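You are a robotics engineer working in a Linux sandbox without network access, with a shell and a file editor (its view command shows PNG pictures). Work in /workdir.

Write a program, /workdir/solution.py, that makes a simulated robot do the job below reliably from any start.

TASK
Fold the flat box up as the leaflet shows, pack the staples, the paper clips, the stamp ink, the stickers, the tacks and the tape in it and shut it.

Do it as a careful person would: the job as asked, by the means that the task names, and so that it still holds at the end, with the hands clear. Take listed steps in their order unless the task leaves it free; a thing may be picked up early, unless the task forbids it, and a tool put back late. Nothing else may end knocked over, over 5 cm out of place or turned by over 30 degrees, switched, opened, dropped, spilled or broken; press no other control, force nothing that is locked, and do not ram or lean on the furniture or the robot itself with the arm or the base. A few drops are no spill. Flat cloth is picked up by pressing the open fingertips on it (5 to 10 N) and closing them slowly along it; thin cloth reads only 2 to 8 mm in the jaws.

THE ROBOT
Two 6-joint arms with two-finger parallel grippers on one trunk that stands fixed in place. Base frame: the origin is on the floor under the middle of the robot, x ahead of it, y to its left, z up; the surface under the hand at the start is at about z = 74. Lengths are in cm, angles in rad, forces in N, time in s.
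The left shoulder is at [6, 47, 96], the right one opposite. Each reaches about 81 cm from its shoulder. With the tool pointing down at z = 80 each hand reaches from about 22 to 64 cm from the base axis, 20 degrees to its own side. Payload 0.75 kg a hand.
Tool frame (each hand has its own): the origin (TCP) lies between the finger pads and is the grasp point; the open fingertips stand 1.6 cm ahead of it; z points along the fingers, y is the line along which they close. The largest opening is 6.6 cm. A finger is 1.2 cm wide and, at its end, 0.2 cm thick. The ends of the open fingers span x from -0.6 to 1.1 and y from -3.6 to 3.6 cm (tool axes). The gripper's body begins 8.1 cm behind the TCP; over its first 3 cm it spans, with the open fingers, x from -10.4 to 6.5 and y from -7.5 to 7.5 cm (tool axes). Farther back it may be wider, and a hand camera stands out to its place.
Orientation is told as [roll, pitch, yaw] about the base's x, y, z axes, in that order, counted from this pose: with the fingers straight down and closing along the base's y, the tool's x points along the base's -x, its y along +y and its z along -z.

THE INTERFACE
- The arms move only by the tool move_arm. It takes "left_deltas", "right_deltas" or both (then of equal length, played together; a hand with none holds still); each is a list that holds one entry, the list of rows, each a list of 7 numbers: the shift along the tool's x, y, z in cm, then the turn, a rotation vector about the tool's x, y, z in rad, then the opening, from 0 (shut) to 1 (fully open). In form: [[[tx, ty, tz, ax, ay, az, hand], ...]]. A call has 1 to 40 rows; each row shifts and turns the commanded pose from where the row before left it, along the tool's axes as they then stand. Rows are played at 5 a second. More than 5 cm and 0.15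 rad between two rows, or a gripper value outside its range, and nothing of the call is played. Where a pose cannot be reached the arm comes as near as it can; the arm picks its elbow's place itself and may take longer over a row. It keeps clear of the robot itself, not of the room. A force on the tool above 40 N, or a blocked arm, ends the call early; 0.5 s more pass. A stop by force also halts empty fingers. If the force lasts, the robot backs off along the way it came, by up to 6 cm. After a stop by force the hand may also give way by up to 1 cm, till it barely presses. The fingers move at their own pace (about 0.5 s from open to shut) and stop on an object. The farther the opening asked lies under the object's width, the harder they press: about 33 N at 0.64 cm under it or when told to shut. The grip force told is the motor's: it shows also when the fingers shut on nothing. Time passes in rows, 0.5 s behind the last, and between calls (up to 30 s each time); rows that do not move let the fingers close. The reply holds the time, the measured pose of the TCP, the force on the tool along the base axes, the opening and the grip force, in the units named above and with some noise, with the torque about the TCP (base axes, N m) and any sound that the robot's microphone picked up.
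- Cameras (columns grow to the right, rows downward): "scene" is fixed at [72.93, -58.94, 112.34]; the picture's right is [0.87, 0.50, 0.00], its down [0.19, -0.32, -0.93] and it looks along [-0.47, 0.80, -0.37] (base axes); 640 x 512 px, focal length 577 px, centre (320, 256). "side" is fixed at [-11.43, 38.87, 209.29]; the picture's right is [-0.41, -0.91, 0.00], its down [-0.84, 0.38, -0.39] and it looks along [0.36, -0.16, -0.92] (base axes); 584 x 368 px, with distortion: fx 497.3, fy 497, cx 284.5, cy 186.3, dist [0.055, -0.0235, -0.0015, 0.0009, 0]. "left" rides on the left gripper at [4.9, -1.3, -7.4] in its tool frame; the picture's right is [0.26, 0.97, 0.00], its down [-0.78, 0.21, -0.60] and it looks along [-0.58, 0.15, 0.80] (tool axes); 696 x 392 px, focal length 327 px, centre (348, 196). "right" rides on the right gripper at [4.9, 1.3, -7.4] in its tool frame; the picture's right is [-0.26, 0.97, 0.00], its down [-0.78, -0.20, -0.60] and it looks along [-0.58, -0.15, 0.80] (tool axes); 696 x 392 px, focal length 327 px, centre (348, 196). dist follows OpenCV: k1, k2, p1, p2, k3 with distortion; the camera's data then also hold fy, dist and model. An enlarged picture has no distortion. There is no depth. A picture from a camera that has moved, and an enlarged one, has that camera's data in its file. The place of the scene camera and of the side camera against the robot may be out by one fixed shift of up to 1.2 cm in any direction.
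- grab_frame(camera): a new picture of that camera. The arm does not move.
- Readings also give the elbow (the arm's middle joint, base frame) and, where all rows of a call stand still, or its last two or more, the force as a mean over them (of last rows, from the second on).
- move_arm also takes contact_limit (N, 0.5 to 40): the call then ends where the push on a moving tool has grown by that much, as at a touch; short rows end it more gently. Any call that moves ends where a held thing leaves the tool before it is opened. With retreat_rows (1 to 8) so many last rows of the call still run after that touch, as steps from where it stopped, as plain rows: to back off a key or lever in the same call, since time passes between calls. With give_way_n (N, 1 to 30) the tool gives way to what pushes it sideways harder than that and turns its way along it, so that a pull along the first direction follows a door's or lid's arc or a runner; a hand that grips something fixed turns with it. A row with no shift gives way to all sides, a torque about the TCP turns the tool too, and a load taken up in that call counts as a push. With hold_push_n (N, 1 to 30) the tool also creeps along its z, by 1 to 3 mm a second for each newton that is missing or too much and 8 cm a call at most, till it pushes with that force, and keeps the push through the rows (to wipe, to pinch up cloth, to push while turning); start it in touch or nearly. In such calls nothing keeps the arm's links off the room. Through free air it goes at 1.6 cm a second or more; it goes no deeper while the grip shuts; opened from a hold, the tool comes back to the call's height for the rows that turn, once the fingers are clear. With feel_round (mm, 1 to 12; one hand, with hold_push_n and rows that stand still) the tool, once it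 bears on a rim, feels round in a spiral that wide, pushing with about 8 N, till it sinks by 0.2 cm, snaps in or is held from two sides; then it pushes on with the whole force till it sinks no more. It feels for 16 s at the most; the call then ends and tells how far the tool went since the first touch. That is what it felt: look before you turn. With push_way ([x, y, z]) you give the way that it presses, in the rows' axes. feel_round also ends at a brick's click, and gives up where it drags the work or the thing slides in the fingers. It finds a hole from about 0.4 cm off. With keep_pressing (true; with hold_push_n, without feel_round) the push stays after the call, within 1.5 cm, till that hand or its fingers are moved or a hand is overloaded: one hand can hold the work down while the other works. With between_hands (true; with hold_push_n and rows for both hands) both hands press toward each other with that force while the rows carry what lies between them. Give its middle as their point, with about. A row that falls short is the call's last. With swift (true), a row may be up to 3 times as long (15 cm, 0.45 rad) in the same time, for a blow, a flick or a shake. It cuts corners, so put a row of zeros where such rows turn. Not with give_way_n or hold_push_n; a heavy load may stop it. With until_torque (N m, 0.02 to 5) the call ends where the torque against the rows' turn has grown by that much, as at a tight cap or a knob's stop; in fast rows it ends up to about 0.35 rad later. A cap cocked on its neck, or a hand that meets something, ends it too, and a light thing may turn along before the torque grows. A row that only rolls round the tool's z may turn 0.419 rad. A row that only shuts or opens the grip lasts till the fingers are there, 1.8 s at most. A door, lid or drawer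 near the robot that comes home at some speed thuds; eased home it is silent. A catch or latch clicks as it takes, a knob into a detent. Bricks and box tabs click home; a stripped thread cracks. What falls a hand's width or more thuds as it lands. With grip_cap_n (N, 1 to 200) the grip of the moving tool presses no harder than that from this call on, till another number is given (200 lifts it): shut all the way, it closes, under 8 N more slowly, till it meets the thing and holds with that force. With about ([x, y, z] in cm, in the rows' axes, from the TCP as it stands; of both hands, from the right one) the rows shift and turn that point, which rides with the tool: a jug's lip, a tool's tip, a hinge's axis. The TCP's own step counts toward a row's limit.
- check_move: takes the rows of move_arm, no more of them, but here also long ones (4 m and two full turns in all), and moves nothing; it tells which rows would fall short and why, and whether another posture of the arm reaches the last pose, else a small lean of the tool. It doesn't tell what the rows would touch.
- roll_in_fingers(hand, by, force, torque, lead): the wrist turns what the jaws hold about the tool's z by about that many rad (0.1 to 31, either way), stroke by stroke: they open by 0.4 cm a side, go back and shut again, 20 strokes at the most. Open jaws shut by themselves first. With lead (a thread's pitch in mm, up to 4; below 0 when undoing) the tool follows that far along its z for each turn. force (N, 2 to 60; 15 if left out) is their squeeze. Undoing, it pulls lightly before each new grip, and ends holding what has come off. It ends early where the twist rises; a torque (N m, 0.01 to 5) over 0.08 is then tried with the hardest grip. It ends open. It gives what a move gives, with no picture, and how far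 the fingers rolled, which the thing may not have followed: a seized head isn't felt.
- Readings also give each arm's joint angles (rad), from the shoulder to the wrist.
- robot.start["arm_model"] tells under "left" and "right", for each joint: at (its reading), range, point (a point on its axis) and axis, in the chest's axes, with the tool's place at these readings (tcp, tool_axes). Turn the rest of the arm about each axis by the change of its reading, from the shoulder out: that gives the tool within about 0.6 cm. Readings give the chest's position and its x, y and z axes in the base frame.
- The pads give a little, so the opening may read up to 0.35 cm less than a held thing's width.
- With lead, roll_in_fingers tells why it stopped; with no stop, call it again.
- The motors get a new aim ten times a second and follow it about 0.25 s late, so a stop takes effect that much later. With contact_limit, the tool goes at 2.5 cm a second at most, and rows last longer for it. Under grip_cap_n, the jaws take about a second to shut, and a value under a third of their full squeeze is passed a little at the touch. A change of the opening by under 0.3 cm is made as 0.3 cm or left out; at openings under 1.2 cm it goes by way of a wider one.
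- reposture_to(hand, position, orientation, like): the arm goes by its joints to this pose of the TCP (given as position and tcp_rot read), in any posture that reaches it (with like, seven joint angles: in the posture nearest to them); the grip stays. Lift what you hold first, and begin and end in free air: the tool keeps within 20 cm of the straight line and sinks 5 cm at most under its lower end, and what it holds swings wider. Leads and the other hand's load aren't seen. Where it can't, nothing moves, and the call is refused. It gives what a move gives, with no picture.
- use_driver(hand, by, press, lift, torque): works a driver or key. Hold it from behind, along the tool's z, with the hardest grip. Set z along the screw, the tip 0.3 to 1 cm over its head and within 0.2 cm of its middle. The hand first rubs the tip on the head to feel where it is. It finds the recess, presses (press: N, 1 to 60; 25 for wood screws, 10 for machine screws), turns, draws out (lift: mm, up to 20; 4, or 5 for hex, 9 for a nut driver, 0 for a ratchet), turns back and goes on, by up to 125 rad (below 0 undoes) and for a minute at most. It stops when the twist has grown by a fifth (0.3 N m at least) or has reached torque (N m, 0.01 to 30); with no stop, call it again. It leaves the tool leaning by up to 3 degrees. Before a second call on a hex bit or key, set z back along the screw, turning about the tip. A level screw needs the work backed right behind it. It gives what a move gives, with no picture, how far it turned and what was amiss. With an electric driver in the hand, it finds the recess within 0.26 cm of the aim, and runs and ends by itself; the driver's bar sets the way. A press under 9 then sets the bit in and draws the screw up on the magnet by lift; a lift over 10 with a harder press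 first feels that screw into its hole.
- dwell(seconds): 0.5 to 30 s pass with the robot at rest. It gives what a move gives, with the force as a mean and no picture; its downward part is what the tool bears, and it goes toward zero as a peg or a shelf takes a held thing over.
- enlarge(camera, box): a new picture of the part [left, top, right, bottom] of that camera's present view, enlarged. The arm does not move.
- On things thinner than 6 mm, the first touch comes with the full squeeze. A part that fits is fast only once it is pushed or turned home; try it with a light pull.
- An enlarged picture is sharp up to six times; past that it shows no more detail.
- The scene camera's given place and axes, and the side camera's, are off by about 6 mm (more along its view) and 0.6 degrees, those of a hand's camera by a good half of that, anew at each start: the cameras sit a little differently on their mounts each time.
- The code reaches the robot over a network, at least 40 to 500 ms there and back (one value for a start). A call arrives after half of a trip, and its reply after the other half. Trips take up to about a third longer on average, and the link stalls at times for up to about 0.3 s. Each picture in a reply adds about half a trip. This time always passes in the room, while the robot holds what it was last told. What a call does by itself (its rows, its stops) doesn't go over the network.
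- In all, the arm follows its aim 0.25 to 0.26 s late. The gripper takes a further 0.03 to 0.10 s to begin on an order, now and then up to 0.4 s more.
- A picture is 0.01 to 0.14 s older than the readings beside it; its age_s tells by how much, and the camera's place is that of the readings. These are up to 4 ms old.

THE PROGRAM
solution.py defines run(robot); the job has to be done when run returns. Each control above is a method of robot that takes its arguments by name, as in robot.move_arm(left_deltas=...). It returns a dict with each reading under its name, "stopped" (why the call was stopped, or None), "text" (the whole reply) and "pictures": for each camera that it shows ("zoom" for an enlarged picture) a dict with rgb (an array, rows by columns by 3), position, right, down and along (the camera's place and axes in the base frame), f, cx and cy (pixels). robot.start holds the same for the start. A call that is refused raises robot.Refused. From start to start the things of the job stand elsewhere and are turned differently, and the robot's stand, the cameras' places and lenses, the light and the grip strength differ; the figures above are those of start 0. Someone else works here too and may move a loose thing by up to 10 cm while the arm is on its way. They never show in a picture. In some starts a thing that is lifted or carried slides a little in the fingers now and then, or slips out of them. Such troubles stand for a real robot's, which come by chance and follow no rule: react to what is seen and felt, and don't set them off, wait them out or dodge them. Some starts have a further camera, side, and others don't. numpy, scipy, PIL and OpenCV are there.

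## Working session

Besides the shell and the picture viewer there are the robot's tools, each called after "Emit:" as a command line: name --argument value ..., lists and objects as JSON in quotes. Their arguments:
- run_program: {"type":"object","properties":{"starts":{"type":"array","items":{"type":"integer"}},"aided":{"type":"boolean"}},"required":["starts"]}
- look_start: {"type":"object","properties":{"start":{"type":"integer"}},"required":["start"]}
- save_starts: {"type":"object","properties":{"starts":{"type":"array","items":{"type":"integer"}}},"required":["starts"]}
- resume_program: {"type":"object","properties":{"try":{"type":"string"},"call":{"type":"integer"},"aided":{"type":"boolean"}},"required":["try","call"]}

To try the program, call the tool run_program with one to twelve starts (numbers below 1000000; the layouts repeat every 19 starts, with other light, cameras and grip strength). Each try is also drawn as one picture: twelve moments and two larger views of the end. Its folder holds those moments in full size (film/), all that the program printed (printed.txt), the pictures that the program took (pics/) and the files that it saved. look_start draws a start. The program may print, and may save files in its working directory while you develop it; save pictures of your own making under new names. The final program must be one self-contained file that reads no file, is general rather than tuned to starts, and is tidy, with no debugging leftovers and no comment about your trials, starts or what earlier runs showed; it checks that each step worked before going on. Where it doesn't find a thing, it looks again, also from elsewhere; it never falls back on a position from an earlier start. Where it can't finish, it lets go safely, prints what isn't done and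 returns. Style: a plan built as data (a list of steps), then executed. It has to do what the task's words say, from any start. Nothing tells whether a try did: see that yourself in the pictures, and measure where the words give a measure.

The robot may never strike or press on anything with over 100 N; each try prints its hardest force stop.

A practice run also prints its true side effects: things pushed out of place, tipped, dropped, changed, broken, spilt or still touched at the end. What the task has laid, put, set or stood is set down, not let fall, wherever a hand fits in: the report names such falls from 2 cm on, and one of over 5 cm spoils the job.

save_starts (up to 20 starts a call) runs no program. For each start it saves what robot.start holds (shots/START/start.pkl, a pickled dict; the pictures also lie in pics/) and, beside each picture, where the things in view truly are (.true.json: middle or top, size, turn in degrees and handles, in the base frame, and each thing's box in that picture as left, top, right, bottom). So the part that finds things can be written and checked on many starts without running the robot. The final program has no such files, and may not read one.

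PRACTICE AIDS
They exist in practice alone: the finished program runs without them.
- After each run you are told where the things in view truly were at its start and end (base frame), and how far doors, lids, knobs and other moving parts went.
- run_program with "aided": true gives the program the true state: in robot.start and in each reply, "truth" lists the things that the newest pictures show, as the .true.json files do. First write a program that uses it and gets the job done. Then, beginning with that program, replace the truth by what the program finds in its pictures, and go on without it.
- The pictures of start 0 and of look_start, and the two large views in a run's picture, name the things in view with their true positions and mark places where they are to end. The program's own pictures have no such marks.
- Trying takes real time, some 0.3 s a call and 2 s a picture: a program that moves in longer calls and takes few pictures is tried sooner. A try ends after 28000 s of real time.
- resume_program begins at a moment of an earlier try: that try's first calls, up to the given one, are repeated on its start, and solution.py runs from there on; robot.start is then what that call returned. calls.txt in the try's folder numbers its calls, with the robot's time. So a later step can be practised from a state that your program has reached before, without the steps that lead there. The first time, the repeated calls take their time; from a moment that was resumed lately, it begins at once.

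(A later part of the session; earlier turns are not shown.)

Emit:
run_program --starts '[114,96,97,98,99,122,106,108,110,111,112,140]' --aided true

```text
start 114: the program ran to its end; ended at 1822 s after 1124 calls; force stops 1, the hardest at 42 N; side effects: none; picture: runs/130_start114/film.png
truly, at the start (base frame, cm): flat box middle [36.0, 30.8, 74.1], turned -7.0 degrees; staples middle [36.6, -4.2, 75.3], turned -112.0 degrees; flat box inside top [36.0, 30.9, 74.3], turned -7.0 degrees; paper clips middle [32.8, -12.1, 75.4], turned -119.0 degrees; stamp ink middle [43.6, -7.5, 75.7], turned -113.0 degrees; stickers middle [39.9, -15.5, 75.3], turned -117.0 degrees; tacks middle [50.7, -10.9, 75.4], turned -110.0 degrees; tape middle [46.9, -18.8, 75.3], turned -118.0 degrees; flat box wall top middle [34.1, 16.6, 74.1], turned to -0.0 degrees (shut 90.0, open 0.0); flat box inner wall middle [33.8, 13.7, 74.1], turned to -0.0 degrees (shut 90.0, open 0.0); flat box front wall middle [34.5, 19.5, 74.1], turned to -0.0 degrees (shut 90.0, open 0.0); flat box right front ear middle [47.2, 18.0, 74.1], turned to -0.0 degrees (shut 90.0, open 0.0); flat box right side middle [48.7, 29.1, 74.1], turned to 0.0 degrees (shut 90.0, open 0.0); flat box left front ear middle [21.8, 21.2, 74.1], turned to -0.0 degrees (shut 90.0, open 0.0); grey goods tray middle [41.7, -11.5, 74.6], turned -115.0 degrees; flat box left side middle [23.2, 32.4, 74.1], turned to 0.0 degrees (shut 90.0, open 0.0)
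truly, at the end (base frame, cm): flat box middle [36.0, 15.4, 74.1], turned 4.0 degrees; staples middle [41.0, 12.8, 75.2], turned 4.0 degrees; flat box inside top [36.0, 15.6, 74.3], turned 4.0 degrees; paper clips middle [30.6, 12.3, 75.3], turned -176.0 degrees; stamp ink middle [35.4, 18.7, 75.6], turned -176.0 degrees; stickers middle [41.5, 18.1, 75.2], turned -86.0 degrees; tacks middle [29.7, 17.9, 75.3], turned 4.0 degrees; tape middle [35.8, 12.7, 75.2], turned -65.0 degrees; flat box back wall middle [35.4, 24.2, 76.8], turned to 87.7 degrees (shut 90.0, open 0.0); flat box left back ear middle [28.2, 23.3, 76.8], turned to 89.5 degrees (shut 90.0, open 0.0); flat box lid middle [36.0, 16.1, 79.2], turned to 94.0 degrees (shut 90.0, open 0.0); flat box left lid wing middle [26.5, 15.2, 77.1], turned to 95.6 degrees (shut 90.0, open 0.0); grey goods tray middle [41.7, -11.5, 74.6], turned -115.0 degrees; flat box left side middle [25.9, 14.7, 76.8], turned to 89.7 degrees (shut 90.0, open 0.0); flat box right lid wing middle [45.5, 16.5, 77.1], turned to 96.0 degrees (shut 90.0, open 0.0); flat box right side middle [46.2, 16.1, 76.8], turned to 89.7 degrees (shut 90.0, open 0.0)
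truly, parts that move: flat box wall top turns from 90 (shut) to 0 (open) degrees: -0 at the start, -0.1 to 101 on the way, 80.9 at the end; flat box inner wall turns from 90 (shut) to 0 (open) degrees: -0 at the start, -0 to 109.8 on the way, 98.3 at the end; flat box front wall turns from 90 (shut) to 0 (open) degrees: -0 at the start, -0.2 to 90.8 on the way, 89.5 at the end; flat box right front ear turns from 90 (shut) to 0 (open) degrees: -0 at the start, -71.6 to 155.3 on the way, 89.6 at the end; flat box right side turns from 90 (shut) to 0 (open) degrees: 0 at the start, 0 to 158.3 on the way, 89.7 at the end; flat box left front ear turns from 90 (shut) to 0 (open) degrees: -0 at the start, -22.9 to 157.5 on the way, 89.6 at the end; flat box left side turns from 90 (shut) to 0 (open) degrees: 0 at the start, 0 to 144.5 on the way, 89.7 at the end; flat box left back ear turns from 90 (shut) to 0 (open) degrees: 0 at the start, -22.9 to 158.8 on the way, 89.5 at the end
Trying to raise the lid flap: the left hand was stopped on its way.
Trying to pack the stickers: the stickers cannot be found.
Trying to pack the stickers: the stickers cannot be found.
Trying to pack the stickers: the stickers cannot be found.
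Trying to pack the stickers: the stickers cannot be found.
Trying to pack the stickers: the stickers cannot be found.

start 96: the program ran to its end; ended at 1917 s after 1073 calls; force stops 3, the hardest at 44 N; side effects: none; picture: runs/130_start96/film.png
truly, at the start (base frame, cm): flat box middle [38.9, 33.9, 74.1], turned -13.0 degrees; staples middle [49.3, -0.6, 75.3], turned 167.0 degrees; flat box inside top [39.0, 34.1, 74.3], turned -13.0 degrees; paper clips middle [40.8, 1.9, 75.4], turned 160.0 degrees; stamp ink middle [47.1, -8.0, 75.7], turned 166.0 degrees; stickers middle [38.6, -5.6, 75.3], turned 162.0 degrees; tacks middle [44.9, -15.5, 75.4], turned 169.0 degrees; tape middle [36.4, -13.0, 75.3], turned 161.0 degrees; flat box front wall middle [36.5, 22.9, 74.1], turned to -0.0 degrees (shut 90.0, open 0.0); flat box wall top middle [35.8, 20.0, 74.1], turned to -0.0 degrees (shut 90.0, open 0.0); flat box inner wall middle [35.2, 17.1, 74.1], turned to -0.0 degrees (shut 90.0, open 0.0); flat box right front ear middle [49.0, 20.2, 74.1], turned to -0.0 degrees (shut 90.0, open 0.0); flat box right side middle [51.4, 31.1, 74.1], turned to 0.0 degrees (shut 90.0, open 0.0); flat box left front ear middle [24.0, 25.7, 74.1], turned to -0.0 degrees (shut 90.0, open 0.0); grey goods tray middle [42.8, -6.8, 74.6], turned 164.0 degrees; flat box left side middle [26.4, 36.7, 74.1], turned to 0.0 degrees (shut 90.0, open 0.0)
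truly, at the end (base frame, cm): flat box middle [37.4, 17.2, 74.1], turned 3.0 degrees; staples middle [42.9, 14.3, 75.2], turned -177.0 degrees; flat box inside top [37.4, 17.4, 74.3], turned 3.0 degrees; paper clips middle [31.6, 14.3, 75.3], turned -178.0 degrees; stamp ink middle [36.9, 20.7, 75.6], turned -176.0 degrees; stickers middle [42.7, 20.2, 75.2], turned -177.0 degrees; tacks middle [30.5, 19.8, 75.3], turned -176.0 degrees; tape middle [37.4, 15.0, 75.2], turned 174.0 degrees; flat box left back ear middle [29.7, 25.2, 76.8], turned to 89.5 degrees (shut 90.0, open 0.0); flat box back wall middle [36.9, 26.0, 76.8], turned to 87.7 degrees (shut 90.0, open 0.0); flat box lid middle [37.3, 17.9, 79.1], turned to 94.6 degrees (shut 90.0, open 0.0); flat box left lid wing middle [27.7, 17.2, 77.0], turned to 91.0 degrees (shut 90.0, open 0.0); flat box left side middle [27.2, 16.7, 76.8], turned to 89.9 degrees (shut 90.0, open 0.0); flat box right lid wing middle [46.9, 18.1, 77.0], turned to 94.4 degrees (shut 90.0, open 0.0); flat box right side middle [47.5, 17.7, 76.8], turned to 89.8 degrees (shut 90.0, open 0.0); flat box wall top middle [37.8, 8.9, 79.5], turned to 79.9 degrees (shut 90.0, open 0.0)
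truly, parts that move: flat box front wall turns from 90 (shut) to 0 (open) degrees: -0 at the start, -0.2 to 91.3 on the way, 89.6 at the end; flat box wall top turns from 90 (shut) to 0 (open) degrees: -0 at the start, -0 to 97.6 on the way, 79.9 at the end; flat box inner wall turns from 90 (shut) to 0 (open) degrees: -0 at the start, -0 to 109.9 on the way, 99.2 at the end; flat box right front ear turns from 90 (shut) to 0 (open) degrees: -0 at the start, -61.6 to 156.1 on the way, 89.6 at the end; flat box right side turns from 90 (shut) to 0 (open) degrees: 0 at the start, 0 to 155.7 on the way, 89.8 at the end; flat box left front ear turns from 90 (shut) to 0 (open) degrees: -0 at the start, -33.3 to 157.1 on the way, 89.6 at the end; flat box left side turns from 90 (shut) to 0 (open) degrees: 0 at the start, 0 to 149.5 on the way, 89.9 at the end; flat box left back ear turns from 90 (shut) to 0 (open) degrees: 0 at the start, -33.6 to 156.6 on the way, 89.5 at the end
Trying to roll the inner wall over the ears: the right hand was stopped on its way.
Trying to roll the inner wall over the ears: the right hand was stopped on its way.

start 97: the program ran to its end; ended at 2047 s after 1183 calls; force stops 1, the hardest at 40 N; side effects: none; picture: runs/130_start97/film.png
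truly, at the start (base frame, cm): flat box middle [42.9, 16.9, 74.1], turned -11.0 degrees; staples middle [49.0, -31.4, 75.3], turned 63.0 degrees; flat box inside top [43.0, 17.1, 74.3], turned -11.0 degrees; paper clips middle [53.4, -23.8, 75.4], turned 56.0 degrees; stamp ink middle [42.3, -27.6, 75.7], turned 62.0 degrees; stickers middle [46.6, -19.9, 75.3], turned 58.0 degrees; tacks middle [35.5, -23.7, 75.4], turned 65.0 degrees; tape middle [39.9, -16.1, 75.3], turned 57.0 degrees; flat box wall top middle [40.3, 2.8, 74.1], turned to -0.0 degrees (shut 90.0, open 0.0); flat box front wall middle [40.9, 5.8, 74.1], turned to -0.0 degrees (shut 90.0, open 0.0); flat box inner wall middle [39.8, -0.1, 74.1], turned to -0.0 degrees (shut 90.0, open 0.0); flat box left front ear middle [28.3, 8.2, 74.1], turned to -0.0 degrees (shut 90.0, open 0.0); flat box left side middle [30.3, 19.3, 74.1], turned to 0.0 degrees (shut 90.0, open 0.0); grey goods tray middle [44.5, -23.7, 74.6], turned 60.0 degrees; flat box right front ear middle [53.5, 3.5, 74.1], turned to -0.0 degrees (shut 90.0, open 0.0); flat box right side middle [55.5, 14.6, 74.1], turned to 0.0 degrees (shut 90.0, open 0.0)
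truly, at the end (base frame, cm): flat box middle [39.7, 10.3, 74.1], turned 5.0 degrees; staples middle [45.5, 7.7, 75.2], turned -176.0 degrees; paper clips middle [34.6, 7.3, 75.3], turned -176.0 degrees; stamp ink middle [39.5, 13.8, 75.6], turned -175.0 degrees; stickers middle [45.7, 13.2, 75.2], turned 94.0 degrees; tacks middle [34.2, 12.9, 75.3], turned 4.0 degrees; tape middle [39.9, 8.1, 75.2], turned 44.0 degrees; grey goods tray middle [44.5, -23.8, 74.6], turned 60.0 degrees; flat box left back ear middle [31.9, 18.0, 76.8], turned to 89.5 degrees (shut 90.0, open 0.0); flat box back wall middle [39.0, 19.0, 76.8], turned to 87.8 degrees (shut 90.0, open 0.0); flat box right back ear middle [46.2, 19.2, 76.8], turned to 89.5 degrees (shut 90.0, open 0.0); flat box lid middle [39.7, 11.0, 79.1], turned to 94.5 degrees (shut 90.0, open 0.0); flat box left lid wing middle [30.3, 10.0, 77.1], turned to 97.9 degrees (shut 90.0, open 0.0); flat box left side middle [29.6, 9.5, 76.8], turned to 90.3 degrees (shut 90.0, open 0.0); flat box right lid wing middle [49.1, 11.5, 77.1], turned to 97.6 degrees (shut 90.0, open 0.0); flat box right side middle [49.8, 11.1, 76.8], turned to 90.0 degrees (shut 90.0, open 0.0)
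truly, parts that move: flat box wall top turns from 90 (shut) to 0 (open) degrees: -0 at the start, -0.1 to 97 on the way, 82.8 at the end; flat box front wall turns from 90 (shut) to 0 (open) degrees: -0 at the start, -0.2 to 90.5 on the way, 89.5 at the end; flat box inner wall turns from 90 (shut) to 0 (open) degrees: -0 at the start, -0 to 103.6 on the way, 96.4 at the end; flat box left front ear turns from 90 (shut) to 0 (open) degrees: -0 at the start, -37 to 159 on the way, 89.6 at the end; flat box left side turns from 90 (shut) to 0 (open) degrees: 0 at the start, 0 to 150.7 on the way, 90.3 at the end; flat box right front ear turns from 90 (shut) to 0 (open) degrees: -0 at the start, -78.9 to 153.9 on the way, 89.6 at the end; flat box right side turns from 90 (shut) to 0 (open) degrees: 0 at the start, 0 to 161.7 on the way, 90 at the end; flat box left back ear turns from 90 (shut) to 0 (open) degrees: 0 at the start, -37.4 to 154.7 on the way, 89.5 at the end

start 98: the program ran to its end; ended at 1920 s after 1135 calls; force stops 1, the hardest at 40 N; side effects: none; picture: runs/130_start98/film.png
truly, at the start (base frame, cm): flat box middle [31.6, 20.8, 74.1], turned -1.0 degrees; staples middle [37.9, -10.6, 75.3], turned -121.0 degrees; flat box inside top [31.6, 20.9, 74.3], turned -1.0 degrees; paper clips middle [33.0, -17.9, 75.4], turned -128.0 degrees; stamp ink middle [44.4, -15.0, 75.7], turned -122.0 degrees; stickers middle [39.5, -22.2, 75.3], turned -126.0 degrees; tacks middle [50.9, -19.3, 75.4], turned -119.0 degrees; tape middle [45.9, -26.6, 75.3], turned -127.0 degrees; flat box inner wall middle [31.4, 3.5, 74.1], turned to -0.0 degrees (shut 90.0, open 0.0); flat box wall top middle [31.4, 6.5, 74.1],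 turned to -0.0 degrees (shut 90.0, open 0.0); flat box front wall middle [31.5, 9.5, 74.1], turned to -0.0 degrees (shut 90.0, open 0.0); flat box right front ear middle [44.3, 9.4, 74.1], turned to -0.0 degrees (shut 90.0, open 0.0); grey goods tray middle [41.9, -18.6, 74.6], turned -124.0 degrees; flat box left front ear middle [18.7, 9.7, 74.1], turned to -0.0 degrees (shut 90.0, open 0.0); flat box right side middle [44.4, 20.6, 74.1], turned to 0.0 degrees (shut 90.0, open 0.0); flat box left side middle [18.8, 20.9, 74.1], turned to 0.0 degrees (shut 90.0, open 0.0)
truly, at the end (base frame, cm): flat box middle [38.3, 15.9, 74.1], turned 1.0 degrees; staples middle [44.0, 13.1, 75.2], turned 0.0 degrees; flat box inside top [38.3, 16.1, 74.3], turned 1.0 degrees; paper clips middle [32.9, 13.4, 75.3], turned -179.0 degrees; stamp ink middle [38.5, 19.3, 75.6], turned -180.0 degrees; stickers middle [44.3, 18.5, 75.2], turned -89.0 degrees; tacks middle [32.5, 19.0, 75.3], turned 0.0 degrees; tape middle [38.2, 13.9, 75.2], turned -146.0 degrees; flat box left back ear middle [31.0, 24.2, 76.8], turned to 89.5 degrees (shut 90.0, open 0.0); flat box back wall middle [38.3, 24.7, 76.8], turned to 87.8 degrees (shut 90.0, open 0.0); grey goods tray middle [41.9, -18.6, 74.6], turned -124.0 degrees; flat box right back ear middle [45.4, 24.4, 76.8], turned to 89.5 degrees (shut 90.0, open 0.0); flat box lid middle [38.3, 16.6, 79.1], turned to 94.5 degrees (shut 90.0, open 0.0); flat box left lid wing middle [28.9, 16.3, 77.1], turned to 97.2 degrees (shut 90.0, open 0.0); flat box left side middle [28.2, 15.8, 76.8], turned to 89.8 degrees (shut 90.0, open 0.0); flat box right lid wing middle [47.8, 16.5, 77.1], turned to 95.7 degrees (shut 90.0, open 0.0)
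truly, parts that move: flat box inner wall turns from 90 (shut) to 0 (open) degrees: -0 at the start, -0 to 108 on the way, 98.4 at the end; flat box wall top turns from 90 (shut) to 0 (open) degrees: -0 at the start, -0.3 to 100.1 on the way, 80.8 at the end; flat box front wall turns from 90 (shut) to 0 (open) degrees: -0 at the start, -1 to 90.7 on the way, 89.5 at the end; flat box right front ear turns from 90 (shut) to 0 (open) degrees: -0 at the start, -31.8 to 159.9 on the way, 89.6 at the end; flat box left front ear turns from 90 (shut) to 0 (open) degrees: -0 at the start, -26.8 to 157.7 on the way, 89.6 at the end; flat box right side turns from 90 (shut) to 0 (open) degrees: 0 at the start, 0 to 149.3 on the way, 90.8 at the end; flat box left side turns from 90 (shut) to 0 (open) degrees: 0 at the start, 0 to 145.9 on the way, 89.8 at the end; flat box back wall turns from 90 (shut) to 0 (open) degrees: -0 at the start, -1.6 to 90.5 on the way, 87.8 at the end
Trying to raise the left side: the box is not seen clearly.

start 99: the program ran to its end; ended at 1903 s after 1186 calls; force stops 0; side effects: none; picture: runs/130_start99/film.png
truly, at the start (base frame, cm): flat box middle [30.3, 21.5, 74.1], turned 12.0 degrees; staples middle [45.8, -8.6, 75.3], turned 157.0 degrees; flat box inside top [30.3, 21.7, 74.3], turned 12.0 degrees; paper clips middle [37.9, -4.7, 75.4], turned 150.0 degrees; stamp ink middle [42.4, -15.6, 75.7], turned 156.0 degrees; stickers middle [34.5, -11.7, 75.3], turned 152.0 degrees; tacks middle [39.0, -22.6, 75.4], turned 159.0 degrees; tape middle [31.1, -18.7, 75.3], turned 151.0 degrees; flat box right front ear middle [45.2, 13.2, 74.1], turned to -0.0 degrees (shut 90.0, open 0.0); flat box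 front wall middle [32.7, 10.4, 74.1], turned to -0.0 degrees (shut 90.0, open 0.0); flat box right side middle [42.8, 24.2, 74.1], turned to 0.0 degrees (shut 90.0, open 0.0); flat box wall top middle [33.3, 7.5, 74.1], turned to -0.0 degrees (shut 90.0, open 0.0); flat box inner wall middle [33.9, 4.6, 74.1], turned to -0.0 degrees (shut 90.0, open 0.0); grey goods tray middle [38.4, -13.6, 74.6], turned 154.0 degrees; flat box right back ear middle [40.5, 35.2, 74.1], turned to 0.0 degrees (shut 90.0, open 0.0); flat box back wall middle [27.9, 32.6, 74.1], turned to -0.0 degrees (shut 90.0, open 0.0)
truly, at the end (base frame, cm): flat box middle [33.6, 14.8, 74.1], turned -12.0 degrees; staples middle [38.3, 10.8, 75.2], turned 167.0 degrees; flat box inside top [33.6, 15.0, 74.3], turned -12.0 degrees; paper clips middle [27.8, 13.6, 75.3], turned 168.0 degrees; stamp ink middle [34.5, 18.3, 75.6], turned 168.0 degrees; stickers middle [39.7, 16.3, 75.2], turned 169.0 degrees; tacks middle [28.7, 19.0, 75.3], turned 168.0 degrees; tape middle [33.5, 13.3, 75.2], turned 94.0 degrees; flat box left back ear middle [28.2, 24.5, 76.8], turned to 89.5 degrees (shut 90.0, open 0.0); flat box back wall middle [35.4, 23.4, 76.8], turned to 87.8 degrees (shut 90.0, open 0.0); flat box right back ear middle [42.4, 21.5, 76.8], turned to 89.5 degrees (shut 90.0, open 0.0); flat box lid middle [33.7, 15.5, 79.1], turned to 94.5 degrees (shut 90.0, open 0.0); grey goods tray middle [38.5, -13.7, 74.6], turned 154.0 degrees; flat box left lid wing middle [24.4, 17.2, 77.1], turned to 96.9 degrees (shut 90.0, open 0.0); flat box left side middle [23.6, 16.9, 76.8], turned to 89.7 degrees (shut 90.0, open 0.0); flat box leaflet middle [63.9, 32.4, 87.3], turned -92.0 degrees
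truly, parts that move: flat box right front ear turns from 90 (shut) to 0 (open) degrees: -0 at the start, -34.2 to 158.7 on the way, 89.6 at the end; flat box front wall turns from 90 (shut) to 0 (open) degrees: -0 at the start, -0.2 to 90.5 on the way, 89.5 at the end; flat box right side turns from 90 (shut) to 0 (open) degrees: 0 at the start, 0 to 148.6 on the way, 89 at the end; flat box wall top turns from 90 (shut) to 0 (open) degrees: -0 at the start, -0 to 98.3 on the way, 82.1 at the end; flat box inner wall turns from 90 (shut) to 0 (open) degrees: -0 at the start, -0 to 105.6 on the way, 97 at the end; flat box right back ear turns from 90 (shut) to 0 (open) degrees: 0 at the start, -34.2 to 155.9 on the way, 89.5 at the end; flat box back wall turns from 90 (shut) to 0 (open) degrees: -0 at the start, -1 to 90.5 on the way, 87.8 at the end; flat box left back ear turns from 90 (shut) to 0 (open) degrees: 0 at the start, -67.2 to 154.8 on the way, 89.5 at the end
Trying to shut the lid: injected.
Trying to shut the lid: the box is not seen clearly.
Trying to shut the lid: the box is not seen clearly.
Trying to shut the lid: the box is not seen clearly.

start 122: the program ran to its end; ended at 1452 s after 954 calls; force stops 0; side effects: none; picture: runs/130_start122/film.png
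truly, at the start (base frame, cm): flat box middle [33.1, 28.9, 74.1], turned -6.0 degrees; staples middle [46.1, -12.1, 75.3], turned 85.0 degrees; flat box inside top [33.1, 29.0, 74.3], turned -6.0 degrees; paper clips middle [47.4, -3.3, 75.4], turned 78.0 degrees; stamp ink middle [38.4, -10.9, 75.7], turned 84.0 degrees; stickers middle [39.7, -2.2, 75.3], turned 80.0 degrees; tacks middle [30.7, -9.8, 75.4], turned 87.0 degrees; tape middle [32.0, -1.1, 75.3], turned 79.0 degrees; flat box right side middle [45.9, 27.4, 74.1], turned to 0.0 degrees (shut 90.0, open 0.0); flat box right back ear middle [47.1, 38.6, 74.1], turned to 0.0 degrees (shut 90.0, open 0.0); flat box right front ear middle [44.6, 16.3, 74.1], turned to -0.0 degrees (shut 90.0, open 0.0); flat box back wall middle [34.4, 40.1, 74.1], turned to -0.0 degrees (shut 90.0, open 0.0); flat box front wall middle [31.9, 17.6, 74.1], turned to -0.0 degrees (shut 90.0, open 0.0); flat box wall top middle [31.5, 14.6, 74.1], turned to -0.0 degrees (shut 90.0, open 0.0); flat box leaflet middle [68.2, 39.8, 87.3], turned -89.0 degrees; flat box inner wall middle [31.2, 11.7, 74.1], turned to -0.0 degrees (shut 90.0, open 0.0)
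truly, at the end (base frame, cm): flat box middle [31.7, 20.1, 74.1], turned -18.0 degrees; staples middle [35.8, 15.7, 75.2], turned 161.0 degrees; flat box inside top [31.8, 20.2, 74.3], turned -18.0 degrees; paper clips middle [25.7, 19.3, 75.3], turned 162.0 degrees; stamp ink middle [32.5, 23.1, 75.6], turned 162.0 degrees; stickers middle [38.0, 20.6, 75.2], turned -19.0 degrees; tacks middle [27.1, 24.9, 75.3], turned -19.0 degrees; tape middle [31.0, 17.8, 75.2], turned 134.0 degrees; flat box left back ear middle [27.5, 30.2, 76.8], turned to 89.5 degrees (shut 90.0, open 0.0); flat box back wall middle [34.5, 28.4, 76.8], turned to 87.7 degrees (shut 90.0, open 0.0); flat box lid middle [32.0, 20.7, 79.2], turned to 94.0 degrees (shut 90.0, open 0.0); flat box right back ear middle [41.2, 25.7, 76.8], turned to 89.5 degrees (shut 90.0, open 0.0); flat box left lid wing middle [22.8, 23.5, 77.1], turned to 95.3 degrees (shut 90.0, open 0.0); flat box left side middle [22.1, 23.2, 76.8], turned to 90.2 degrees (shut 90.0, open 0.0); flat box right lid wing middle [40.8, 17.5, 77.1], turned to 97.1 degrees (shut 90.0, open 0.0); flat box right side middle [41.4, 16.9, 76.8], turned to 89.6 degrees (shut 90.0, open 0.0)
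truly, parts that move: flat box right side turns from 90 (shut) to 0 (open) degrees: 0 at the start, 0 to 149.1 on the way, 89.6 at the end; flat box right back ear turns from 90 (shut) to 0 (open) degrees: 0 at the start, -37.1 to 156.7 on the way, 89.5 at the end; flat box right front ear turns from 90 (shut) to 0 (open) degrees: -0 at the start, -37.1 to 158.5 on the way, 89.6 at the end; flat box back wall turns from 90 (shut) to 0 (open) degrees: -0 at the start, -0.6 to 90.5 on the way, 87.7 at the end; flat box front wall turns from 90 (shut) to 0 (open) degrees: -0 at the start, -0.2 to 91.2 on the way, 89.5 at the end; flat box wall top turns from 90 (shut) to 0 (open) degrees: -0 at the start, -0.2 to 104.6 on the way, 80.8 at the end; flat box inner wall turns from 90 (shut) to 0 (open) degrees: -0 at the start, -0 to 110.1 on the way, 98.4 at the end; flat box left side turns from 90 (shut) to 0 (open) degrees: -0 at the start, -0 to 146.7 on the way, 90.2 at the end
Trying to shut the lid: injected.

start 106: the program ran to its end; ended at 1633 s after 1062 calls; force stops 0; side effects: none; picture: runs/130_start106/film.png
truly, at the start (base frame, cm): flat box middle [42.7, 23.6, 74.1], turned -3.0 degrees; staples middle [33.3, -20.1, 75.3], turned -22.0 degrees; flat box inside top [42.7, 23.8, 74.3], turned -3.0 degrees; paper clips middle [41.3, -23.9, 75.4], turned -29.0 degrees; stamp ink middle [36.6, -13.1, 75.7], turned -23.0 degrees; stickers middle [44.6, -16.8, 75.3], turned -27.0 degrees; tacks middle [39.9, -6.0, 75.4], turned -20.0 degrees; tape middle [47.9, -9.7, 75.3], turned -28.0 degrees; flat box left front ear middle [29.3, 13.0, 74.1], turned to -0.0 degrees (shut 90.0, open 0.0); flat box front wall middle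 [42.1, 12.3, 74.1], turned to -0.0 degrees (shut 90.0, open 0.0); flat box wall top middle [41.9, 9.3, 74.1], turned to -0.0 degrees (shut 90.0, open 0.0); flat box inner wall middle [41.8, 6.4, 74.1], turned to -0.0 degrees (shut 90.0, open 0.0); flat box left side middle [29.9, 24.3, 74.1], turned to 0.0 degrees (shut 90.0, open 0.0); grey goods tray middle [40.6, -14.9, 74.6], turned -25.0 degrees; flat box right front ear middle [54.9, 11.7, 74.1], turned to -0.0 degrees (shut 90.0, open 0.0); flat box left back ear middle [30.5, 35.5, 74.1], turned to 0.0 degrees (shut 90.0, open 0.0)
truly, at the end (base frame, cm): flat box middle [37.0, 16.0, 74.1], turned -4.0 degrees; staples middle [41.9, 12.5, 75.2], turned -5.0 degrees; flat box inside top [37.0, 16.1, 74.3], turned -4.0 degrees; paper clips middle [31.1, 13.9, 75.3], turned -6.0 degrees; stickers middle [43.1, 18.3, 75.2], turned 86.0 degrees; tacks middle [32.1, 19.4, 75.3], turned 176.0 degrees; tape middle [37.0, 13.8, 75.2], turned -2.0 degrees; flat box left back ear middle [30.5, 24.9, 76.8], turned to 89.5 degrees (shut 90.0, open 0.0); flat box back wall middle [37.7, 24.7, 76.8], turned to 87.8 degrees (shut 90.0, open 0.0); flat box right back ear middle [44.9, 23.7, 76.8], turned to 89.5 degrees (shut 90.0, open 0.0); grey goods tray middle [40.6, -14.9, 74.6], turned -25.0 degrees; flat box lid middle [37.1, 16.7, 79.1], turned to 94.5 degrees (shut 90.0, open 0.0); flat box left lid wing middle [27.6, 17.2, 77.1], turned to 95.8 degrees (shut 90.0, open 0.0); flat box left side middle [26.9, 16.8, 76.8], turned to 90.3 degrees (shut 90.0, open 0.0); flat box right lid wing middle [46.6, 15.7, 77.0], turned to 93.3 degrees (shut 90.0, open 0.0); flat box right side middle [47.1, 15.2, 76.8],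 turned to 89.7 degrees (shut 90.0, open 0.0)
truly, parts that move: flat box left front ear turns from 90 (shut) to 0 (open) degrees: -0 at the start, -70 to 157.6 on the way, 89.6 at the end; flat box front wall turns from 90 (shut) to 0 (open) degrees: -0 at the start, -0.2 to 90.5 on the way, 89.5 at the end; flat box wall top turns from 90 (shut) to 0 (open) degrees: -0 at the start, -0.1 to 99.2 on the way, 80.8 at the end; flat box inner wall turns from 90 (shut) to 0 (open) degrees: -0 at the start, -0.1 to 110.2 on the way, 98.4 at the end; flat box left side turns from 90 (shut) to 0 (open) degrees: 0 at the start, 0 to 157.8 on the way, 90.3 at the end; flat box right front ear turns from 90 (shut) to 0 (open) degrees: -0 at the start, -46.5 to 157.7 on the way, 89.6 at the end; flat box left back ear turns from 90 (shut) to 0 (open) degrees: 0 at the start, -69.9 to 156.4 on the way, 89.5 at the end; flat box back wall turns from 90 (shut) to 0 (open) degrees: -0 at the start, -1.2 to 90.5 on the way, 87.8 at the end
Trying to shut the lid: injected.

start 108: the program ran to its end; ended at 342 s after 221 calls; force stops 0; side effects: none; picture: runs/130_start108/film.png
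truly, at the start (base frame, cm): flat box middle [52.1, 32.0, 74.1], turned 21.0 degrees; staples middle [60.8, -20.0, 75.3], turned 78.0 degrees; flat box inside top [52.0, 32.1, 74.3], turned 21.0 degrees; paper clips middle [63.2, -11.6, 75.4], turned 71.0 degrees; stamp ink middle [53.3, -18.0, 75.7], turned 77.0 degrees; stickers middle [55.6, -9.5, 75.3], turned 73.0 degrees; tacks middle [45.8, -15.9, 75.4], turned 80.0 degrees; tape middle [48.1, -7.5, 75.3], turned 72.0 degrees; flat box left front ear middle [44.2, 16.9, 74.1], turned to -0.0 degrees (shut 90.0, open 0.0); flat box left side middle [40.1, 27.4, 74.1], turned to 0.0 degrees (shut 90.0, open 0.0); flat box left back ear middle [36.1, 37.9, 74.1], turned to 0.0 degrees (shut 90.0, open 0.0); flat box front wall middle [56.2, 21.4, 74.1], turned to -0.0 degrees (shut 90.0, open 0.0); flat box wall top middle [57.2, 18.6, 74.1], turned to -0.0 degrees (shut 90.0, open 0.0); flat box inner wall middle [58.3, 15.8, 74.1], turned to -0.0 degrees (shut 90.0, open 0.0); flat box back wall middle [48.1, 42.5, 74.1], turned to -0.0 degrees (shut 90.0, open 0.0); grey goods tray middle [54.5, -13.8, 74.6], turned 75.0 degrees
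truly, at the end (base frame, cm): flat box middle [52.2, 32.0, 74.2], turned 21.0 degrees; staples middle [60.8, -20.0, 75.3], turned 78.0 degrees; flat box inside top [52.1, 32.2, 74.3], turned 21.0 degrees; paper clips middle [63.2, -11.6, 75.4], turned 71.0 degrees; stamp ink middle [53.3, -18.0, 75.7], turned 77.0 degrees; stickers middle [55.6, -9.5, 75.3], turned 73.0 degrees; tacks middle [45.8, -15.9, 75.4], turned 80.0 degrees; tape middle [48.1, -7.5, 75.3], turned 72.0 degrees; flat box left back ear middle [36.2, 38.1, 74.2], turned to 0.0 degrees (shut 90.0, open 0.0); flat box left lid wing middle [33.3, 48.9, 74.2], turned to 0.2 degrees (shut 90.0, open 0.0); flat box left side middle [40.2, 27.5, 74.2], turned to 0.0 degrees (shut 90.0, open 0.0); flat box back wall middle [48.2, 42.6, 74.2], turned to -0.0 degrees (shut 90.0, open 0.0); flat box lid middle [44.4, 52.7, 74.1], turned to 0.0 degrees (shut 90.0, open 0.0); flat box lid flap middle [40.7, 62.4, 74.2], turned to 0.1 degrees (shut 90.0, open 0.0); flat box left front ear middle [44.2, 17.0, 74.2], turned to 0.0 degrees (shut 90.0, open 0.0); flat box right back ear middle [60.2, 47.1, 74.2], turned to 0.0 degrees (shut 90.0, open 0.0)
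truly, parts that move: flat box left front ear turns from 90 (shut) to 0 (open) degrees: -0 at the start, -0 to -0 on the way, 0 at the end; flat box left side turns from 90 (shut) to 0 (open) degrees: 0 at the start, 0 to 0 on the way, 0 at the end; flat box left back ear turns from 90 (shut) to 0 (open) degrees: 0 at the start, 0 to 0 on the way, 0 at the end; flat box front wall turns from 90 (shut) to 0 (open) degrees: -0 at the start, -0 to -0 on the way, 0 at the end; flat box wall top turns from 90 (shut) to 0 (open) degrees: -0 at the start, -0.1 to -0 on the way, -0.1 at the end; flat box inner wall turns from 90 (shut) to 0 (open) degrees: -0 at the start, -0 to 0.1 on the way, 0.1 at the end; flat box back wall turns from 90 (shut) to 0 (open) degrees: -0 at the start, -0 to -0 on the way, -0 at the end; flat box left lid wing turns from 90 (shut) to 0 (open) degrees: 0 at the start, 0 to 0.2 on the way, 0.2 at the end
Trying to raise the right side: the box is not seen clearly.
Trying to raise the right side: the box is not seen clearly.
Trying to raise the right side: the box is not seen clearly.
Trying to raise the right side: the box is not seen clearly.
Trying to raise the right side: the box is not seen clearly.
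Trying to raise the right side: the box is not seen clearly.
Trying to raise the right side: the box is not seen clearly.
Trying to raise the right side: the box is not seen clearly.
Trying to raise the right side: the box is not seen clearly.
Trying to raise the right side: the box is not seen clearly.

start 110: the program ran to its end; ended at 1775 s after 1047 calls; force stops 1, the hardest at 42 N; side effects: none; picture: runs/130_start110/film.png
truly, at the start (base frame, cm): flat box middle [31.6, 28.4, 74.1], turned -8.0 degrees; staples middle [48.9, -12.4, 75.3], turned 115.0 degrees; flat box inside top [31.6, 28.5, 74.3], turned -8.0 degrees; paper clips middle [45.6, -4.2, 75.4], turned 108.0 degrees; stamp ink middle [41.7, -15.3, 75.7], turned 114.0 degrees; stickers middle [38.4, -7.2, 75.3], turned 110.0 degrees; tacks middle [34.5, -18.3, 75.4], turned 117.0 degrees; tape middle [31.1, -10.1, 75.3], turned 109.0 degrees; grey goods tray middle [40.0, -11.2, 74.6], turned 112.0 degrees; flat box inner wall middle [29.1, 11.3, 74.1], turned to -0.0 degrees (shut 90.0, open 0.0); flat box wall top middle [29.5, 14.2, 74.1], turned to -0.0 degrees (shut 90.0, open 0.0); flat box front wall middle [30.0, 17.1, 74.1], turned to -0.0 degrees (shut 90.0, open 0.0); flat box left front ear middle [17.3, 19.0, 74.1], turned to -0.0 degrees (shut 90.0, open 0.0); flat box right front ear middle [42.6, 15.4, 74.1], turned to -0.0 degrees (shut 90.0, open 0.0); flat box left side middle [18.9, 30.2, 74.1], turned to 0.0 degrees (shut 90.0, open 0.0); flat box right side middle [44.3, 26.5, 74.1], turned to 0.0 degrees (shut 90.0, open 0.0)
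truly, at the end (base frame, cm): flat box middle [38.7, 10.7, 74.1], turned 5.0 degrees; staples middle [44.4, 8.2, 75.2], turned -175.0 degrees; paper clips middle [33.7, 7.9, 75.3], turned 4.0 degrees; stamp ink middle [38.3, 14.1, 75.6], turned -175.0 degrees; stickers middle [44.5, 13.9, 75.2], turned -175.0 degrees; tacks middle [32.5, 13.3, 75.3], turned -175.0 degrees; tape middle [39.3, 8.4, 75.2], turned 164.0 degrees; flat box left back ear middle [30.8, 18.4, 76.8], turned to 89.5 degrees (shut 90.0, open 0.0); flat box back wall middle [38.0, 19.4, 76.8], turned to 88.1 degrees (shut 90.0, open 0.0); flat box right back ear middle [45.3, 19.6, 76.8], turned to 89.5 degrees (shut 90.0, open 0.0); grey goods tray middle [40.0, -11.2, 74.6], turned 112.0 degrees; flat box lid middle [38.7, 11.4, 79.1], turned to 94.2 degrees (shut 90.0, open 0.0); flat box leaflet middle [64.5, 32.0, 87.3], turned -94.0 degrees; flat box left lid wing middle [29.3, 10.4, 77.1], turned to 97.9 degrees (shut 90.0, open 0.0); flat box left side middle [28.6, 9.9, 76.8], turned to 89.6 degrees (shut 90.0, open 0.0); flat box right lid wing middle [48.2, 11.9, 77.0], turned to 93.9 degrees (shut 90.0, open 0.0)
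truly, parts that move: flat box inner wall turns from 90 (shut) to 0 (open) degrees: -0 at the start, -0 to 109 on the way, 98.4 at the end; flat box wall top turns from 90 (shut) to 0 (open) degrees: -0 at the start, -0.1 to 98.2 on the way, 80.8 at the end; flat box front wall turns from 90 (shut) to 0 (open) degrees: -0 at the start, -0.3 to 90.6 on the way, 89.5 at the end; flat box left front ear turns from 90 (shut) to 0 (open) degrees: -0 at the start, -57.9 to 157.1 on the way, 89.6 at the end; flat box right front ear turns from 90 (shut) to 0 (open) degrees: -0 at the start, -68.3 to 158.2 on the way, 89.6 at the end; flat box left side turns from 90 (shut) to 0 (open) degrees: 0 at the start, 0 to 154.6 on the way, 89.6 at the end; flat box right side turns from 90 (shut) to 0 (open) degrees: 0 at the start, 0 to 157.2 on the way, 89.8 at the end; flat box back wall turns from 90 (shut) to 0 (open) degrees: -0 at the start, -0.8 to 90.5 on the way, 88.1 at the end
Trying to roll the inner wall over the ears: the left hand was stopped on its way.

start 111: the program ran to its end; ended at 2219 s after 1164 calls; force stops 1, the hardest at 42 N; side effects: none; picture: runs/130_start111/film.png
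truly, at the start (base frame, cm): flat box middle [37.1, 32.8, 74.1], turned -4.0 degrees; staples middle [42.0, -15.7, 75.3], turned 62.0 degrees; flat box inside top [37.1, 33.0, 74.3], turned -4.0 degrees; paper clips middle [46.6, -8.2, 75.4], turned 55.0 degrees; stamp ink middle [35.4, -11.7, 75.7], turned 61.0 degrees; stickers middle [40.0, -4.2, 75.3], turned 57.0 degrees; tacks middle [28.7, -7.6, 75.4], turned 64.0 degrees; tape middle [33.3, -0.1, 75.3], turned 56.0 degrees; grey goods tray middle [37.7, -7.9, 74.6], turned 59.0 degrees; flat box front wall middle [36.4, 21.5, 74.1], turned to -0.0 degrees (shut 90.0, open 0.0); flat box right side middle [49.9, 32.0, 74.1], turned to 0.0 degrees (shut 90.0, open 0.0); flat box right front ear middle [49.2, 20.7, 74.1], turned to -0.0 degrees (shut 90.0, open 0.0); flat box wall top middle [36.2, 18.5, 74.1], turned to -0.0 degrees (shut 90.0, open 0.0); flat box inner wall middle [36.0, 15.6, 74.1], turned to -0.0 degrees (shut 90.0, open 0.0); flat box leaflet middle [65.3, 31.0, 87.3], turned -90.0 degrees; flat box back wall middle [37.9, 44.1, 74.1], turned to -0.0 degrees (shut 90.0, open 0.0)
truly, at the end (base frame, cm): flat box middle [33.2, 20.7, 74.1], turned -20.0 degrees; staples middle [37.1, 16.2, 75.2], turned -21.0 degrees; flat box inside top [33.3, 20.9, 74.3], turned -20.0 degrees; paper clips middle [27.0, 20.0, 75.3], turned -19.0 degrees; stamp ink middle [34.6, 23.8, 75.6], turned -19.0 degrees; stickers middle [39.5, 21.4, 75.2], turned -110.0 degrees; tacks middle [29.2, 25.2, 75.3], turned -21.0 degrees; tape middle [32.4, 18.9, 75.2], turned -175.0 degrees; flat box left back ear middle [29.4, 31.1, 76.8], turned to 89.5 degrees (shut 90.0, open 0.0); flat box back wall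 middle [36.3, 28.9, 76.8], turned to 87.8 degrees (shut 90.0, open 0.0); flat box lid middle [33.5, 21.4, 79.1], turned to 94.6 degrees (shut 90.0, open 0.0); flat box left lid wing middle [24.5, 24.5, 77.1], turned to 95.5 degrees (shut 90.0, open 0.0); flat box right back ear middle [42.9, 26.0, 76.8], turned to 89.5 degrees (shut 90.0, open 0.0); flat box left side middle [23.7, 24.3, 76.8], turned to 90.2 degrees (shut 90.0, open 0.0); flat box right lid wing middle [42.4, 17.7, 77.0], turned to 90.2 degrees (shut 90.0, open 0.0); flat box wall top middle [30.3, 12.9, 79.5], turned to 81.2 degrees (shut 90.0, open 0.0)
truly, parts that move: flat box front wall turns from 90 (shut) to 0 (open) degrees: -0 at the start, -0.2 to 91.3 on the way, 89.5 at the end; flat box right side turns from 90 (shut) to 0 (open) degrees: 0 at the start, 0 to 147.4 on the way, 89.7 at the end; flat box right front ear turns from 90 (shut) to 0 (open) degrees: -0 at the start, -29.8 to 159.4 on the way, 89.6 at the end; flat box wall top turns from 90 (shut) to 0 (open) degrees: -0 at the start, -0.1 to 99.5 on the way, 81.2 at the end; flat box inner wall turns from 90 (shut) to 0 (open) degrees: -0 at the start, -0 to 110.6 on the way, 97.9 at the end; flat box back wall turns from 90 (shut) to 0 (open) degrees: -0 at the start, -1.2 to 90.5 on the way, 87.8 at the end; flat box left side turns from 90 (shut) to 0 (open) degrees: 0 at the start, 0 to 147.5 on the way, 90.2 at the end; flat box left front ear turns from 90 (shut) to 0 (open) degrees: -0 at the start, -30.5 to 156.4 on the way, 89.6 at the end
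Trying to pack the paper clips: the left hand was stopped on its way.
Trying to shut the lid: the left hand was stopped on its way.
Trying to shut the lid: the box is not seen clearly.
Trying to shut the lid: the box is not seen clearly.
Trying to shut the lid: the box is not seen clearly.

start 112: the program ran to its end; ended at 1814 s after 1106 calls; force stops 4, the hardest at 40 N; side effects: none; picture: runs/130_start112/film.png
truly, at the start (base frame, cm): flat box middle [27.4, 29.1, 74.1], turned -6.0 degrees; staples middle [47.7, -10.3, 75.3], turned 97.0 degrees; flat box inside top [27.4, 29.2, 74.3], turned -6.0 degrees; paper clips middle [47.1, -1.5, 75.4], turned 90.0 degrees; stamp ink middle [39.9, -10.8, 75.7], turned 96.0 degrees; stickers middle [39.3, -2.1, 75.3], turned 92.0 degrees; tacks middle [32.1, -11.4, 75.4], turned 99.0 degrees; tape middle [31.5, -2.6, 75.3], turned 91.0 degrees; flat box right front ear middle [38.9, 16.5, 74.1], turned to -0.0 degrees (shut 90.0, open 0.0); flat box right side middle [40.1, 27.7, 74.1], turned to 0.0 degrees (shut 90.0, open 0.0); flat box front wall middle [26.2, 17.8, 74.1], turned to -0.0 degrees (shut 90.0, open 0.0); flat box wall top middle [25.9, 14.8, 74.1], turned to -0.0 degrees (shut 90.0, open 0.0); flat box inner wall middle [25.6, 11.9, 74.1], turned to -0.0 degrees (shut 90.0, open 0.0); flat box leaflet middle [59.4, 31.1, 87.3], turned -93.0 degrees; grey goods tray middle [39.6, -6.4, 74.6], turned 94.0 degrees; flat box right back ear middle [41.3, 38.9, 74.1], turned to 0.0 degrees (shut 90.0, open 0.0)
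truly, at the end (base frame, cm): flat box middle [36.9, 19.1, 74.1], turned 7.0 degrees; flat box inside top [36.9, 19.2, 74.3], turned 7.0 degrees; paper clips middle [32.0, 15.9, 75.3], turned 8.0 degrees; stamp ink middle [36.5, 22.5, 75.6], turned 8.0 degrees; stickers middle [42.8, 22.6, 75.2], turned 7.0 degrees; tacks middle [30.7, 21.4, 75.3], turned 7.0 degrees; tape middle [37.5, 16.9, 75.2], turned 94.0 degrees; flat box back wall middle [35.8, 27.8, 76.8], turned to 87.8 degrees (shut 90.0, open 0.0); flat box right back ear middle [43.0, 28.3, 76.8], turned to 89.6 degrees (shut 90.0, open 0.0); flat box lid middle [36.8, 19.8, 79.1], turned to 94.5 degrees (shut 90.0, open 0.0); flat box left lid wing middle [27.4, 18.3, 77.1], turned to 95.9 degrees (shut 90.0, open 0.0); flat box leaflet middle [59.5, 31.0, 87.3], turned -93.0 degrees; flat box left side middle [26.8, 17.8, 76.8], turned to 90.2 degrees (shut 90.0, open 0.0); flat box right lid wing middle [46.3, 20.8, 77.0], turned to 93.5 degrees (shut 90.0, open 0.0); flat box right side middle [47.0, 20.4, 76.8], turned to 89.7 degrees (shut 90.0, open 0.0); flat box wall top middle [38.0, 10.8, 79.5], turned to 81.4 degrees (shut 90.0, open 0.0)
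truly, parts that move: flat box right front ear turns from 90 (shut) to 0 (open) degrees: -0 at the start, -55.4 to 158.4 on the way, 89.6 at the end; flat box right side turns from 90 (shut) to 0 (open) degrees: 0 at the start, 0 to 154 on the way, 89.7 at the end; flat box front wall turns from 90 (shut) to 0 (open) degrees: -0 at the start, -0.8 to 90.6 on the way, 89.5 at the end; flat box wall top turns from 90 (shut) to 0 (open) degrees: -0 at the start, -1.7 to 97.2 on the way, 81.4 at the end; flat box inner wall turns from 90 (shut) to 0 (open) degrees: -0 at the start, -0.1 to 109.5 on the way, 97.8 at the end; flat box right back ear turns from 90 (shut) to 0 (open) degrees: 0 at the start, -55.4 to 155 on the way, 89.6 at the end; flat box back wall turns from 90 (shut) to 0 (open) degrees: -0 at the start, -1.2 to 90.5 on the way, 87.8 at the end; flat box left side turns from 90 (shut) to 0 (open) degrees: 0 at the start, 0 to 148.7 on the way, 90.2 at the end

start 140: the program ran to its end; ended at 1638 s after 1111 calls; force stops 0; side effects: none; picture: runs/130_start140/film.png
truly, at the start (base frame, cm): flat box middle [26.5, 5.1, 74.1], turned 13.0 degrees; staples middle [35.6, -34.9, 75.3], turned 5.0 degrees; flat box inside top [26.5, 5.3, 74.3], turned 13.0 degrees; paper clips middle [44.4, -34.5, 75.4], turned -2.0 degrees; stamp ink middle [35.3, -27.1, 75.7], turned 4.0 degrees; stickers middle [44.1, -26.7, 75.3], turned 0.0 degrees; tacks middle [35.0, -19.3, 75.4], turned 7.0 degrees; tape middle [43.8, -18.9, 75.3], turned -1.0 degrees; flat box front wall middle [29.0, -5.9, 74.1], turned to -0.0 degrees (shut 90.0, open 0.0); flat box wall top middle [29.6, -8.8, 74.1], turned to -0.0 degrees (shut 90.0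, open 0.0); flat box inner wall middle [30.3, -11.7, 74.1], turned to -0.0 degrees (shut 90.0, open 0.0); flat box right front ear middle [41.5, -3.1, 74.1], turned to -0.0 degrees (shut 90.0, open 0.0); flat box right side middle [39.0, 7.9, 74.1], turned to 0.0 degrees (shut 90.0, open 0.0); flat box left front ear middle [16.5, -8.6, 74.1], turned to -0.0 degrees (shut 90.0, open 0.0); flat box left side middle [14.0, 2.3, 74.1], turned to 0.0 degrees (shut 90.0, open 0.0); flat box back wall middle [24.0, 16.2, 74.1], turned to -0.0 degrees (shut 90.0, open 0.0)
truly, at the end (base frame, cm): flat box middle [35.2, 17.6, 74.1], turned 11.0 degrees; staples middle [41.1, 15.6, 75.2], turned 11.0 degrees; flat box inside top [35.1, 17.8, 74.3], turned 11.0 degrees; paper clips middle [30.2, 14.2, 75.3], turned 10.0 degrees; stamp ink middle [34.2, 20.8, 75.6], turned 10.0 degrees; stickers middle [40.7, 21.4, 75.2], turned 11.0 degrees; tacks middle [28.4, 19.6, 75.3], turned 10.0 degrees; tape middle [35.3, 15.5, 75.2], turned 31.0 degrees; grey goods tray middle [39.7, -26.9, 74.6], turned 2.0 degrees; flat box back wall middle [33.6, 26.2, 76.8], turned to 87.7 degrees (shut 90.0, open 0.0); flat box right back ear middle [40.7, 27.1, 76.8], turned to 89.5 degrees (shut 90.0, open 0.0); flat box left back ear middle [26.5, 24.5, 76.8], turned to 89.5 degrees (shut 90.0, open 0.0); flat box lid middle [35.0, 18.3, 79.2], turned to 94.1 degrees (shut 90.0, open 0.0); flat box right lid wing middle [44.4, 19.7, 77.1], turned to 96.5 degrees (shut 90.0, open 0.0); flat box left lid wing middle [25.8, 16.3, 77.1], turned to 97.0 degrees (shut 90.0, open 0.0); flat box right side middle [45.2, 19.4, 76.8], turned to 89.6 degrees (shut 90.0, open 0.0)
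truly, parts that move: flat box front wall turns from 90 (shut) to 0 (open) degrees: -0 at the start, -0.2 to 90.5 on the way, 89.6 at the end; flat box wall top turns from 90 (shut) to 0 (open) degrees: -0 at the start, -0 to 102.9 on the way, 82.8 at the end; flat box inner wall turns from 90 (shut) to 0 (open) degrees: -0 at the start, -0.2 to 110.5 on the way, 97.7 at the end; flat box right front ear turns from 90 (shut) to 0 (open) degrees: -0 at the start, -54.2 to 155.1 on the way, 89.6 at the end; flat box right side turns from 90 (shut) to 0 (open) degrees: 0 at the start, 0 to 153.7 on the way, 89.6 at the end; flat box left front ear turns from 90 (shut) to 0 (open) degrees: -0 at the start, -73.3 to 159.8 on the way, 89.6 at the end; flat box left side turns from 90 (shut) to 0 (open) degrees: 0 at the start, 0 to 158.7 on the way, 89.6 at the end; flat box back wall turns from 90 (shut) to 0 (open) degrees: -0 at the start, -0.8 to 90.5 on the way, 87.7 at the end
```

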